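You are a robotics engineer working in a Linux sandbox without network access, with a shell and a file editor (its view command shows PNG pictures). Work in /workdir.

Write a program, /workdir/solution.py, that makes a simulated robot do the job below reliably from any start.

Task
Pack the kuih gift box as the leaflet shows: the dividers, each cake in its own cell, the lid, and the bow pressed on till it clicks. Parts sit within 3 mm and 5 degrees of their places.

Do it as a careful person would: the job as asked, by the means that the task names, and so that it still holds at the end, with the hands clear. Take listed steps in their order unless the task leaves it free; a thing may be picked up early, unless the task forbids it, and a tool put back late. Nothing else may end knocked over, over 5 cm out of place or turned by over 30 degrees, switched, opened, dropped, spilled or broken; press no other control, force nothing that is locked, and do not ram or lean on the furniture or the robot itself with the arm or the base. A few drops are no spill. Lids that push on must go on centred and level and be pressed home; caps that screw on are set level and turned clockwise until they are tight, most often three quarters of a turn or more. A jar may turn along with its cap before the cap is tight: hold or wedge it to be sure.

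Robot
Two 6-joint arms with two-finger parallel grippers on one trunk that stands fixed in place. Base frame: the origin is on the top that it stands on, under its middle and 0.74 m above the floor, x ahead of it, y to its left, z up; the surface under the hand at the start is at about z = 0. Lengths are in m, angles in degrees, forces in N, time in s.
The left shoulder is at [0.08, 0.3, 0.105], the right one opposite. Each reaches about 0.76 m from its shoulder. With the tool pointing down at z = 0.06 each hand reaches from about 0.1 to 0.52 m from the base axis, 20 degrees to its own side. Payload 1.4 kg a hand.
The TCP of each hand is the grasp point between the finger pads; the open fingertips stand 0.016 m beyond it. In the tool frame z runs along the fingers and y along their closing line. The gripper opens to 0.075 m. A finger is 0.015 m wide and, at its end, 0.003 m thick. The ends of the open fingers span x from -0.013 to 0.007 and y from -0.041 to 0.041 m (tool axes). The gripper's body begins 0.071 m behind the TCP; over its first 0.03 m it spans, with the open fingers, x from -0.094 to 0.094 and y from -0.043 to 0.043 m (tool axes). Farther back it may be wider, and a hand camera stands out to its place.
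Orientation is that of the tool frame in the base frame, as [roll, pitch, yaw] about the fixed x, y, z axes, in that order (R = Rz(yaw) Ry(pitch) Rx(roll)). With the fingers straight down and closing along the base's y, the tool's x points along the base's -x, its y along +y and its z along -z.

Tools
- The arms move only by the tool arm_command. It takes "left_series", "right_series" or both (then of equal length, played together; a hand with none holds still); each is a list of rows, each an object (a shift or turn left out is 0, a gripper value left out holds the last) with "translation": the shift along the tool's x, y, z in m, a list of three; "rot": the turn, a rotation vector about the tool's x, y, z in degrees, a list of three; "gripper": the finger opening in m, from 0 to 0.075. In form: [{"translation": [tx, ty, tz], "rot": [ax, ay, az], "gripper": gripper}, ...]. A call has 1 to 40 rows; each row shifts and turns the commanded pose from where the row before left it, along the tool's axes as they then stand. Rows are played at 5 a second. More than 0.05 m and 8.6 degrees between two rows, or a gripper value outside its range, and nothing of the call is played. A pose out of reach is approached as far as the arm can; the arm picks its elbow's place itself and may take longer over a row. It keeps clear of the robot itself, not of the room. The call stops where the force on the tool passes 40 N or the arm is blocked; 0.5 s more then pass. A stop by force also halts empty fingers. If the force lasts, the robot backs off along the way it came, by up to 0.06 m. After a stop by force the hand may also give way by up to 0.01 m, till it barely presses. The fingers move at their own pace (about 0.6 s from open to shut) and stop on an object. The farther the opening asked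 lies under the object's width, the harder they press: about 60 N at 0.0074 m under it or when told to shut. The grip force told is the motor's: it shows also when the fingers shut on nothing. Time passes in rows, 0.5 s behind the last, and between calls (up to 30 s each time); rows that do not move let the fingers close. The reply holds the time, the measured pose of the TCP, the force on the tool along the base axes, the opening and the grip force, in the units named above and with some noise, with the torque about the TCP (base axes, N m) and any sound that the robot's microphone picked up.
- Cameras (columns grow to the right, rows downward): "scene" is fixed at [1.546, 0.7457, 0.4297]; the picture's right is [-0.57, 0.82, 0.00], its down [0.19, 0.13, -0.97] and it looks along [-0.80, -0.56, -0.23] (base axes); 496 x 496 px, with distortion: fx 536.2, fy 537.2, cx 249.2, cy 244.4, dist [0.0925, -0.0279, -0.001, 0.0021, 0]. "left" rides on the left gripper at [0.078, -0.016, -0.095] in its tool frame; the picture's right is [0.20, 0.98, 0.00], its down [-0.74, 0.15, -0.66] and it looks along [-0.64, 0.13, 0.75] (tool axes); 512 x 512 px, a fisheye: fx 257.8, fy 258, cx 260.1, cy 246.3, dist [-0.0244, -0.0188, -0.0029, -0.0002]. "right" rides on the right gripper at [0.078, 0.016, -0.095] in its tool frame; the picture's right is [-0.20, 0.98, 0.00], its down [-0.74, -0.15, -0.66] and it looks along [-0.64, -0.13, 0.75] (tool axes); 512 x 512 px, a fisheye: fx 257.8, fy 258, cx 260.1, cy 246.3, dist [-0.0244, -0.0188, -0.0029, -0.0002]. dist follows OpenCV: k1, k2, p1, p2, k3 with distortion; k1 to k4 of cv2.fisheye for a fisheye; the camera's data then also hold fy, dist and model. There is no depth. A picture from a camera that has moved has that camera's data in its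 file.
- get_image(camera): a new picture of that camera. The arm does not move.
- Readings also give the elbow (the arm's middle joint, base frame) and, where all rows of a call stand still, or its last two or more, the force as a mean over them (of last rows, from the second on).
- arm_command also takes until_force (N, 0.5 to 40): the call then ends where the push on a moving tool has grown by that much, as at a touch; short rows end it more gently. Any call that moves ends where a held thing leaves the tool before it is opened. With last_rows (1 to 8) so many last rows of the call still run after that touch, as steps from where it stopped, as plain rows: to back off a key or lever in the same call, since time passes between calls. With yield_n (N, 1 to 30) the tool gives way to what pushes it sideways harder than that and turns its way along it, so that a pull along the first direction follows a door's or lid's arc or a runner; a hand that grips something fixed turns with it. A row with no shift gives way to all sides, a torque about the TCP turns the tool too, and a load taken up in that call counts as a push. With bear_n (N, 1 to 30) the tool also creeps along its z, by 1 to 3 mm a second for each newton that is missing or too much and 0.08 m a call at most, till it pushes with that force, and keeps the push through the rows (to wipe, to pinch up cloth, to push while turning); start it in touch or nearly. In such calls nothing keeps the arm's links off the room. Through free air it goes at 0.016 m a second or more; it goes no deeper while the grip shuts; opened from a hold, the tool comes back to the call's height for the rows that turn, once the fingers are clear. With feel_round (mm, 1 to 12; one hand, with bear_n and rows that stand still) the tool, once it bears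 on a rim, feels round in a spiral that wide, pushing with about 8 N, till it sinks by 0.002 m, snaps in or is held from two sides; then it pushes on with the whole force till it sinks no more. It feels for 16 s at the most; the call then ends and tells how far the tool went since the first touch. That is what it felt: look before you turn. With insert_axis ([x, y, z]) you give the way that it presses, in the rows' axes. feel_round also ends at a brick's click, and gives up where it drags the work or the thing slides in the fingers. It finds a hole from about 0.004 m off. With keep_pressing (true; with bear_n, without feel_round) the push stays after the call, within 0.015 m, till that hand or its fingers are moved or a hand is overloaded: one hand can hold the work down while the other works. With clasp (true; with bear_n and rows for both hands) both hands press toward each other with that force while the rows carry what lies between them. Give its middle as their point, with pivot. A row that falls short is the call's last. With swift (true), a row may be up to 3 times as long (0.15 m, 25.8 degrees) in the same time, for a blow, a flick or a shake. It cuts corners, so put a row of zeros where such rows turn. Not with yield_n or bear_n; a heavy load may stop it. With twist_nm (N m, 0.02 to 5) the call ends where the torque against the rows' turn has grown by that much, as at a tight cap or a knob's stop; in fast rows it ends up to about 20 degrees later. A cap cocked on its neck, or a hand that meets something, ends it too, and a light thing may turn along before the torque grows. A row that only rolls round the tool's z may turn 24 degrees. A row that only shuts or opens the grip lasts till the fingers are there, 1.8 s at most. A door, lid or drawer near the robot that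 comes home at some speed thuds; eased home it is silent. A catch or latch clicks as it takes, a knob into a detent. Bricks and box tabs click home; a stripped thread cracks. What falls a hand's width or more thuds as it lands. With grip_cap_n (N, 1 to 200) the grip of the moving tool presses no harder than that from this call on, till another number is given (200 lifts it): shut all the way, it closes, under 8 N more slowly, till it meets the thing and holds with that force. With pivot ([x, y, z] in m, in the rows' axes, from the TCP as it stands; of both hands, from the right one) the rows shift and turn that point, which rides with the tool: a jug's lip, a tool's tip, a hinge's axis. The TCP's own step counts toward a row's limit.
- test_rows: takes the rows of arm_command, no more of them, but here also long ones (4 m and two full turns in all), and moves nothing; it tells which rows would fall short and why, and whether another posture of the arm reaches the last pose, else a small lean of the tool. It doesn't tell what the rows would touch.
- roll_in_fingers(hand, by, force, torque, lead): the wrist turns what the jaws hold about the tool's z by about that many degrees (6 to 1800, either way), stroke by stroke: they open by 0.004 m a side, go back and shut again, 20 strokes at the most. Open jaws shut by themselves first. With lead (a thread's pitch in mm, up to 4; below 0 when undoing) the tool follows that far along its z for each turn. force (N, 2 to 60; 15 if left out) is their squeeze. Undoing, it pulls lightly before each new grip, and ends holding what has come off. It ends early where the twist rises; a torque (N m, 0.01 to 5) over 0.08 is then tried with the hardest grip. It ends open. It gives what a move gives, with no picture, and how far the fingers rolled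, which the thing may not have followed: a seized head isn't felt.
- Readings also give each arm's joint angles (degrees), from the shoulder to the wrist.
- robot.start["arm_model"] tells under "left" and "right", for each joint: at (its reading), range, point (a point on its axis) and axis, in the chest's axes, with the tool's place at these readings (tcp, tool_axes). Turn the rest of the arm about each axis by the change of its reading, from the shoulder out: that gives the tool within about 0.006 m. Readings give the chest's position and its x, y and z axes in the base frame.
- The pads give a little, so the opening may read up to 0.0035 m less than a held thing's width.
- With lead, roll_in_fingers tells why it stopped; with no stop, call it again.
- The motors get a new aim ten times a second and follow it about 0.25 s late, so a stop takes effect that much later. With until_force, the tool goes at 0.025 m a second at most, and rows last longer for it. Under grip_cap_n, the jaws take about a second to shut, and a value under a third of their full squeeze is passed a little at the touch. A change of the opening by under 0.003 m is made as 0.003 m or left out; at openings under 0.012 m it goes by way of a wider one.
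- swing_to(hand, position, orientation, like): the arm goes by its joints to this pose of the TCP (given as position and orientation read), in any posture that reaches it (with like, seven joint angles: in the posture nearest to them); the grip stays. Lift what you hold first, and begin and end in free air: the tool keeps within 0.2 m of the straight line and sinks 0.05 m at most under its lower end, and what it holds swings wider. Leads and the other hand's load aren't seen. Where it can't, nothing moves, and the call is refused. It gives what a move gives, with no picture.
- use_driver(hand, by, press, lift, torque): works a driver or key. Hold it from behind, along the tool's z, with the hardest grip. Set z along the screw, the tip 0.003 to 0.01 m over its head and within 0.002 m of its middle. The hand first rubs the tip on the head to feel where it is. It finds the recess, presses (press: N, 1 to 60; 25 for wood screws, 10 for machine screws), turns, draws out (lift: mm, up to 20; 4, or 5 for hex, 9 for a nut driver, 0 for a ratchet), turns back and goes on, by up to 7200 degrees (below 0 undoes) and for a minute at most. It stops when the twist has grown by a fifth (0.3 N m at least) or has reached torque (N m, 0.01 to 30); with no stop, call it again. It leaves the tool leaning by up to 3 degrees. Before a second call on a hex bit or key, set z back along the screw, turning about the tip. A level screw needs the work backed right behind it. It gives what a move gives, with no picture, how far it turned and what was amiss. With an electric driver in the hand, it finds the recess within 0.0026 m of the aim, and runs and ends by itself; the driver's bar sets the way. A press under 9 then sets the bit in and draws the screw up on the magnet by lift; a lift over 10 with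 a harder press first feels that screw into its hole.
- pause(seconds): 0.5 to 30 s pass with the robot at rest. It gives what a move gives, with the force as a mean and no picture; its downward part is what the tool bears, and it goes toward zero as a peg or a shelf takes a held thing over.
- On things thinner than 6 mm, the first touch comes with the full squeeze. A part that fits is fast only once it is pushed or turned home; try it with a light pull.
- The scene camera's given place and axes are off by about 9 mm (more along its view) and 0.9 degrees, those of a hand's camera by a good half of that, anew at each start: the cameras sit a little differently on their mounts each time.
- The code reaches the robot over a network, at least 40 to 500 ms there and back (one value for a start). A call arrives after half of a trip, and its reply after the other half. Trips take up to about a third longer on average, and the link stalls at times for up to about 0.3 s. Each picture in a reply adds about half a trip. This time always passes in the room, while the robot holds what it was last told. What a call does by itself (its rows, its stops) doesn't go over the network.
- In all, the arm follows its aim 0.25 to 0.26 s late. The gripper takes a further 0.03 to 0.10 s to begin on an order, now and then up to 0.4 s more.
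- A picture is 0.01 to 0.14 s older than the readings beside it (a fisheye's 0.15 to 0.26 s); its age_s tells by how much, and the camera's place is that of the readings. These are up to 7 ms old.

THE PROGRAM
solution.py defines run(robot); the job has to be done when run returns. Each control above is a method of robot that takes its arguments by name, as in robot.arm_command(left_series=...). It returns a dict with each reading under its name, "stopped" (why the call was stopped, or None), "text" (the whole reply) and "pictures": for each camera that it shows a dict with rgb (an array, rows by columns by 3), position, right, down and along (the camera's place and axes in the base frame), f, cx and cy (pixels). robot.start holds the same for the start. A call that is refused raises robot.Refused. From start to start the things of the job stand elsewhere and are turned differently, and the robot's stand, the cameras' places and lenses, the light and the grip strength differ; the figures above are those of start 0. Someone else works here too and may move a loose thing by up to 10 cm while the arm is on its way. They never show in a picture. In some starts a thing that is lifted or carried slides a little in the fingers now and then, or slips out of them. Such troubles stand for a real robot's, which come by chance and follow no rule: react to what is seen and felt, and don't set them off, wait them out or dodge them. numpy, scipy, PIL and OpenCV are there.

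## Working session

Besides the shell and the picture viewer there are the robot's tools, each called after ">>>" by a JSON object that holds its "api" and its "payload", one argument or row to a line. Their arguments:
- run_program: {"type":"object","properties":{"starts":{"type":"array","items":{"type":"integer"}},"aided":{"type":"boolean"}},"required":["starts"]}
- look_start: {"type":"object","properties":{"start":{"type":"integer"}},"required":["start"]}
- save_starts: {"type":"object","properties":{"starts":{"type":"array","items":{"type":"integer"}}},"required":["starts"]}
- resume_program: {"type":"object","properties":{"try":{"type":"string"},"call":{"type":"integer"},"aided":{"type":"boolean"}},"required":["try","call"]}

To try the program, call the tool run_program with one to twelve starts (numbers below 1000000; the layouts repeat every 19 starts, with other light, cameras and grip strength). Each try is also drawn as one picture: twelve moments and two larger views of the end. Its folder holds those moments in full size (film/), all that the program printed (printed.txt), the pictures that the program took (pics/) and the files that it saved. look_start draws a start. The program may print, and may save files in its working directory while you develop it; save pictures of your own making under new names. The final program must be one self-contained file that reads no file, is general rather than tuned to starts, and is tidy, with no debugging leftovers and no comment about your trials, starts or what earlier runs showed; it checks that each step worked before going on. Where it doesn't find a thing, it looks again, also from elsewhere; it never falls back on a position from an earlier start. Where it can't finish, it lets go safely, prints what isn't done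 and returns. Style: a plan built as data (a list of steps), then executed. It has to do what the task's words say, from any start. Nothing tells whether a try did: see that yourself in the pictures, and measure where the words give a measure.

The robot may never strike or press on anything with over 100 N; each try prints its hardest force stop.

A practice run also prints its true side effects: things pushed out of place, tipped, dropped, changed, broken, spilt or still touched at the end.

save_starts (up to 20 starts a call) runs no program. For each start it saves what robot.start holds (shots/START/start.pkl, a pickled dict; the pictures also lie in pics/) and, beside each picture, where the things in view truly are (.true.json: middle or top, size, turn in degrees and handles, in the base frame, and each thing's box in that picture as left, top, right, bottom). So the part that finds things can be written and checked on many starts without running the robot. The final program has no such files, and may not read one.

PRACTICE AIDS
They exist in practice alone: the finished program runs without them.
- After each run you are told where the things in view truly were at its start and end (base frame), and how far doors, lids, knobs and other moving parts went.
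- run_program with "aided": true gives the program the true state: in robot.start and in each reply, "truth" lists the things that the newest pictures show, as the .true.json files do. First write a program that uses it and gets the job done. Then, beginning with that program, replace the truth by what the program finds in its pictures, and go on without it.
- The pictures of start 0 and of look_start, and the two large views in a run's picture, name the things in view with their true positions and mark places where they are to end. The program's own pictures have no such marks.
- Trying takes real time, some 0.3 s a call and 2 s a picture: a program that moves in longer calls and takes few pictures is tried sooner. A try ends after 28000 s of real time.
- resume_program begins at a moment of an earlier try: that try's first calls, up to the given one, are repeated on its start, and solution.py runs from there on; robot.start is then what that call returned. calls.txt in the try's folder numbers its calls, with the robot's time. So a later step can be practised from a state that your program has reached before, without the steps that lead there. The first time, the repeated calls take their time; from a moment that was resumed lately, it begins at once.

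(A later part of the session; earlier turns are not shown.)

```bash
cd /workdir/dev; cat harness.py xf.py; cat rl.py; cat res.sh lg.sh f.sh
```

```text
"""dev: runs a function on a Packer with logging, drawn pictures, checkpoints and a recording."""
import sys,os,time,traceback,pickle,copy;sys.path.insert(0,'/workdir/dev')
import sol,dbg,cv2,numpy as np
from sol import *
from rec import Recorder,Replay
np.set_printoptions(precision=1,suppress=True,linewidth=200)
U=spread(1,1,1,1,1,1)
AGE=sol.PICTURE_AGE;sol.PICTURE_AGE=0
PARTS=DIVIDERS+CAKES+[LID,BOW]
LOG=[];CFG=dict(out='.',draw=True,base=0)
def log(*a):LOG.append(' '.join(str(x) for x in a))
def say(*a):log(*a);print(*a)
def calls(R):return CFG['base']+(len(R.log) if isinstance(R,Recorder) else R.n)
def patch(cls,name):
    def deco(f):
        old=getattr(cls,name);old=getattr(old,'orig',old)
        def new(s,*a,**k):return f(old,s,*a,**k)
        new.orig=old;setattr(cls,name,new)
    return deco
@patch(World,'look')
def _(f,W,arm,*wanted):
    r=f(W,arm,*wanted)
    log('look',W.looks,arm.side,dbg.tracks(W,wanted) if wanted else '','MISSED '+','.join(dbg.short(t) for t in W.things if t.missed) if any(t.missed for t in W.things) else '', 'inhand %s'%(untwist(arm.held.local)/U) if arm.held else '')
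    if CFG['draw']:cv2.imwrite(f"{CFG['out']}/L{W.looks:03d}.jpg",dbg.draw(W,arm,sol),[1,88])
    return r
@patch(World,'forget')
def _(f,W):
    if W.looks:say('RESURVEY',[round(np.mean(a.merits or [0]),2) for a in W.arms],*[a.flange.errors[3:6]/DEG for a in W.arms])
    f(W)
@patch(World,'judge')
def _(f,W,arm,node,*a):
    m=f(W,arm,node,*a);node.latest=dbg.Brief(m);return m
@patch(Arm,'send')
def _(f,a,poses,grip=None,**kw):
    try:r=f(a,poses,grip,**kw);return r
    except Exception as e:r=repr(e);raise
    finally:
        if 'r' in locals():
            e=a.told(a.reply)
            ex=[x for x in a.reply['text'].split('\n') if not x.startswith(('left','right','time','chest'))]
            log(' ',calls(a.robot),'t%.0f'%a.reply['time'],a.side[0],len(poses),'p',a.pose[:3,3]*1e3,'lag',(poses[-1]-e)[:3,3]*1e3,'F',a.force,'w%.1f g%.1f'%(a.opening*1e3,a.reply[a.side+'_grip_force']),r or '',' '.join(ex)[:200])
@patch(Arm,'follow')
def _(f,a,path,stride,**kw):
    r=f(a,path,stride,**kw);g=a.chain.tool(np.array(path[-1]));e=a.chain.tool(a.q)
    LOG[-1]+=' miss %s %.1f'%((e-g)[:3,3]*1e3,sol.apart(e,g)[1]/DEG);return r
@patch(Setback,'__init__')
def _(f,e,*a):
    f(e,*a);log('SETBACK',a[0])
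class P(pickle.Pickler):
    def persistent_id(s,o):
        if isinstance(o,(Recorder,Replay)):return 'robot'
        if isinstance(o,(View,Match)):return 'none'
        if isinstance(o,Shape):return 'none'
        if isinstance(o,Part):return PARTS.index(o) if o in PARTS else None
        if isinstance(o,dict) and 'pictures' in o:return 'reply'
def ck(W,name):
    log('CK',name,calls(W.robot))
    with open(f"{CFG['out']}/ck_{name}.pkl",'wb') as f:P(f).dump((calls(W.robot),W))
def load(path,R):
    class Un(pickle.Unpickler):
        def persistent_load(s,i):return PARTS[i] if isinstance(i,int) else dict(robot=R,none=None,reply=R.start)[i]
    CFG['base'],W=Un(open(path,'rb')).load()
    for t in W.things:t.shape,t.bulk,t.family=(TOPS if t.parent is W.box and t.kind in TOPS else SHAPES)[t.kind],BULKS[t.kind],t.kind.split()[-1]
    W.setbacks=0
    if isinstance(W.belief.members,list):W.belief.members=dict.fromkeys(W.belief.members)
    for a in W.arms:a.merits=getattr(a,'merits',[])
    for t in W.things:t.home=getattr(t,'home',None);t.taken_at=getattr(t,'taken_at',t.home);t.seen=t.seen or -2
    for t in W.things:t.period=PERIODS.get(t.kind,90)*DEG
    for a in W.arms:a.shunned=getattr(a,'shunned',[])
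    return W
def main(robot,job,out='.',resume=None):
    CFG.update(out=out,base=0);LOG.clear();sol.PICTURE_AGE=0 if isinstance(robot,Replay) else AGE
    R=robot if isinstance(robot,Replay) else Recorder(robot);W=load('/workdir/runs/'+resume,R) if resume else Packer(R);t0=time.time()
    try:job(W)
    except Replay.End as e:print('replay ends at',e)
    except Exception:
        print(traceback.format_exc()[-(60 if 'too many' in traceback.format_exc()[-40:] else 500):])
    if R is not robot and 'truth' in robot.start and len(W.packed)>9:
        import score
        try:say(score.score(robot.get_image(camera='scene')['truth']))
        except Exception as e:print('no score',repr(e))
    print('real %.0fs cpu %.0fs looks %d calls %d'%(time.time()-t0,time.process_time(),W.looks,calls(R)))
    open(out+'/log.txt','w').write('\n'.join(LOG)+'\n')
    if R is not robot:R.save();ck(W,'end')
    return W
def err(W,way):return untwist(inv(W.box.pose@way.place)@way.thing.pose)/U
@patch(Packer,'way')
def _(f,W,step,things=None):
    w=f(W,step,things)
    if things is None:log('WAY',step.kind,w and '%s %.1f tilt %.0f at %s'%(w.arm.side,w.cost,np.arccos(-w.grasp[2,2])/DEG,w.grasp[:3,3]*1e3))
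    return w
@patch(Packer,'sits')
def _(f,W,step,*a):
    t=W.packed.get(step)
    if t is None or t.parent is not W.box:return f(W,step,*a)
    last=[t.pose];put=t.put
    t.put=lambda *x:(last.append(t.pose),put(*x))
    try:r=f(W,step,*a)
    finally:del t.put
    T=inv(W.seat(t,step.place))@(last[-1] if len(last)>1 else t.pose)
    log('SITS',step.kind,r,T[:3,3]*1e3,'%.1f %.1f'%(np.arccos(min(T[2,2],1))/DEG,wrap(yaw_of(T),np.pi/2)/DEG));return r
@patch(Packer,'stand')
def _(f,W,steps,*a):
    t=time.process_time();r=f(W,steps,*a)
    log('STAND',len(steps),r and '%s %s %.0f -> %s %.0f rel %.0f'%(r[0].arm.side,r[0].path[0,:2,3]*1e3,yaw_of(r[0].path[0])/DEG,r[0].path[-1,:2,3]*1e3,yaw_of(r[0].path[-1])/DEG,r[1]/DEG),'%.0fs'%(time.process_time()-t));return r
def told(h):return h and '%s %s turn %.0f tilt %.0f at %s by %s'%(dbg.short(h.thing),h.arm.side,yaw_of(inv(h.path[0])@h.path[-1])/DEG,np.arccos(-h.poses[0,2,2])/DEG,h.grasp[:2,3]*1e3,(h.path[-1]-h.path[0])[:2,3]*1e3)
@patch(Packer,'lid_haul')
def _(f,W,*but):
    h=f(W,*but);log('HAUL',len(but),'lack %.0f'%(1e3*W.lid_lack(W.lid.pose)),told(h));return h
@patch(Packer,'tugs')
def _(f,W,*but):
    hs=f(W,*but);log('TUGS',len(but),np.array([1e3*W.too_far(d.pose) for d in W.contents(W.rack)]),' | '.join(told(h) for h in hs));return hs
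def steps(W,ks):
    for k in ks:ck(W,k);log('STEP',PLAN[k].title);W.persist(PLAN[k].job,*PLAN[k].details)
import sys;sys.path.insert(0,'/workdir/dev')
from harness import *
def job(W):
    try:steps(W,range(len(PLAN)));print('ALL DONE')
    except Setback as e:print('GAVE UP',e);ck(W,'fail')
    W.let_go()
def run(robot):main(robot,job)
"""rl.py RUN k look0 look1: replays a try from checkpoint k with the current code, as far as the calls agree."""
from harness import *
import os,re
run,k,a,b=sys.argv[1],sys.argv[2],int(sys.argv[3]),int(sys.argv[4])
R=Replay(f'/workdir/runs/{run}/rec.pkl');W=load(f'/workdir/runs/{run}/ck_{k}.pkl',R)
m=re.search(r"resume='(.*?)'",open(f'/workdir/runs/{run}/solution.py').read())
first=int(re.search(r'CK \w+ (\d+)',open(f'/workdir/runs/{run}/log.txt').read()).group(1)) if m else 0
R.n=CFG['base']-first;CFG.update(base=first,out='/tmp/rp');os.makedirs('/tmp/rp',exist_ok=True)
old=World.look
def look(W,arm,*w):
    r=old(W,arm,*w)
    if W.looks>=b:raise Replay.End()
    return r
World.look=look
try:steps(W,range(int(k),len(PLAN)))
except (Replay.End,Setback) as e:print('end',e)
for l in LOG:
    if not l.startswith(' ') and not(l.startswith('look') and int(l.split()[1])<a):print(l[:200])
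#!/bin/bash
# res.sh RUN k0 [k1]: builds a solution that resumes at step k0
cd /workdir/dev; sed "s/RUN/$1/; s/K0/$2/g; s/K1/${3:-30}/" xr.py > /tmp/xr.py; python3 build.py /tmp/xr.py; grep "CK $2 " ../runs/$1/log.txt
#!/bin/bash
# lg.sh RUN from-pattern n : compact log
sed 's/ miss.*//; s/stopped in row \([0-9]*\) ([a-z ]*): the held thing left the tool.*/LEFT@\1/; s/; the commanded pose.*//; s/lag \[[^]]*\] //; s/  */ /g; s/\[ /[/g' ../runs/$1/log.txt | grep -A${3:-30} -m1 -- "$2" | cut -c1-${W:-150}
#!/bin/bash
sed -n "$2,$3p" ../runs/$1/log.txt | sed 's/stopped in row \([0-9]*\) ([a-z ]*): the held thing left the tool.*/LEFT@\1/; s/; the commanded pose.*//; s/lag \[[^]]*\] //; s/  */ /g; s/\[ /[/g; s/inhand.*//' | cut -c1-${W:-140}
```

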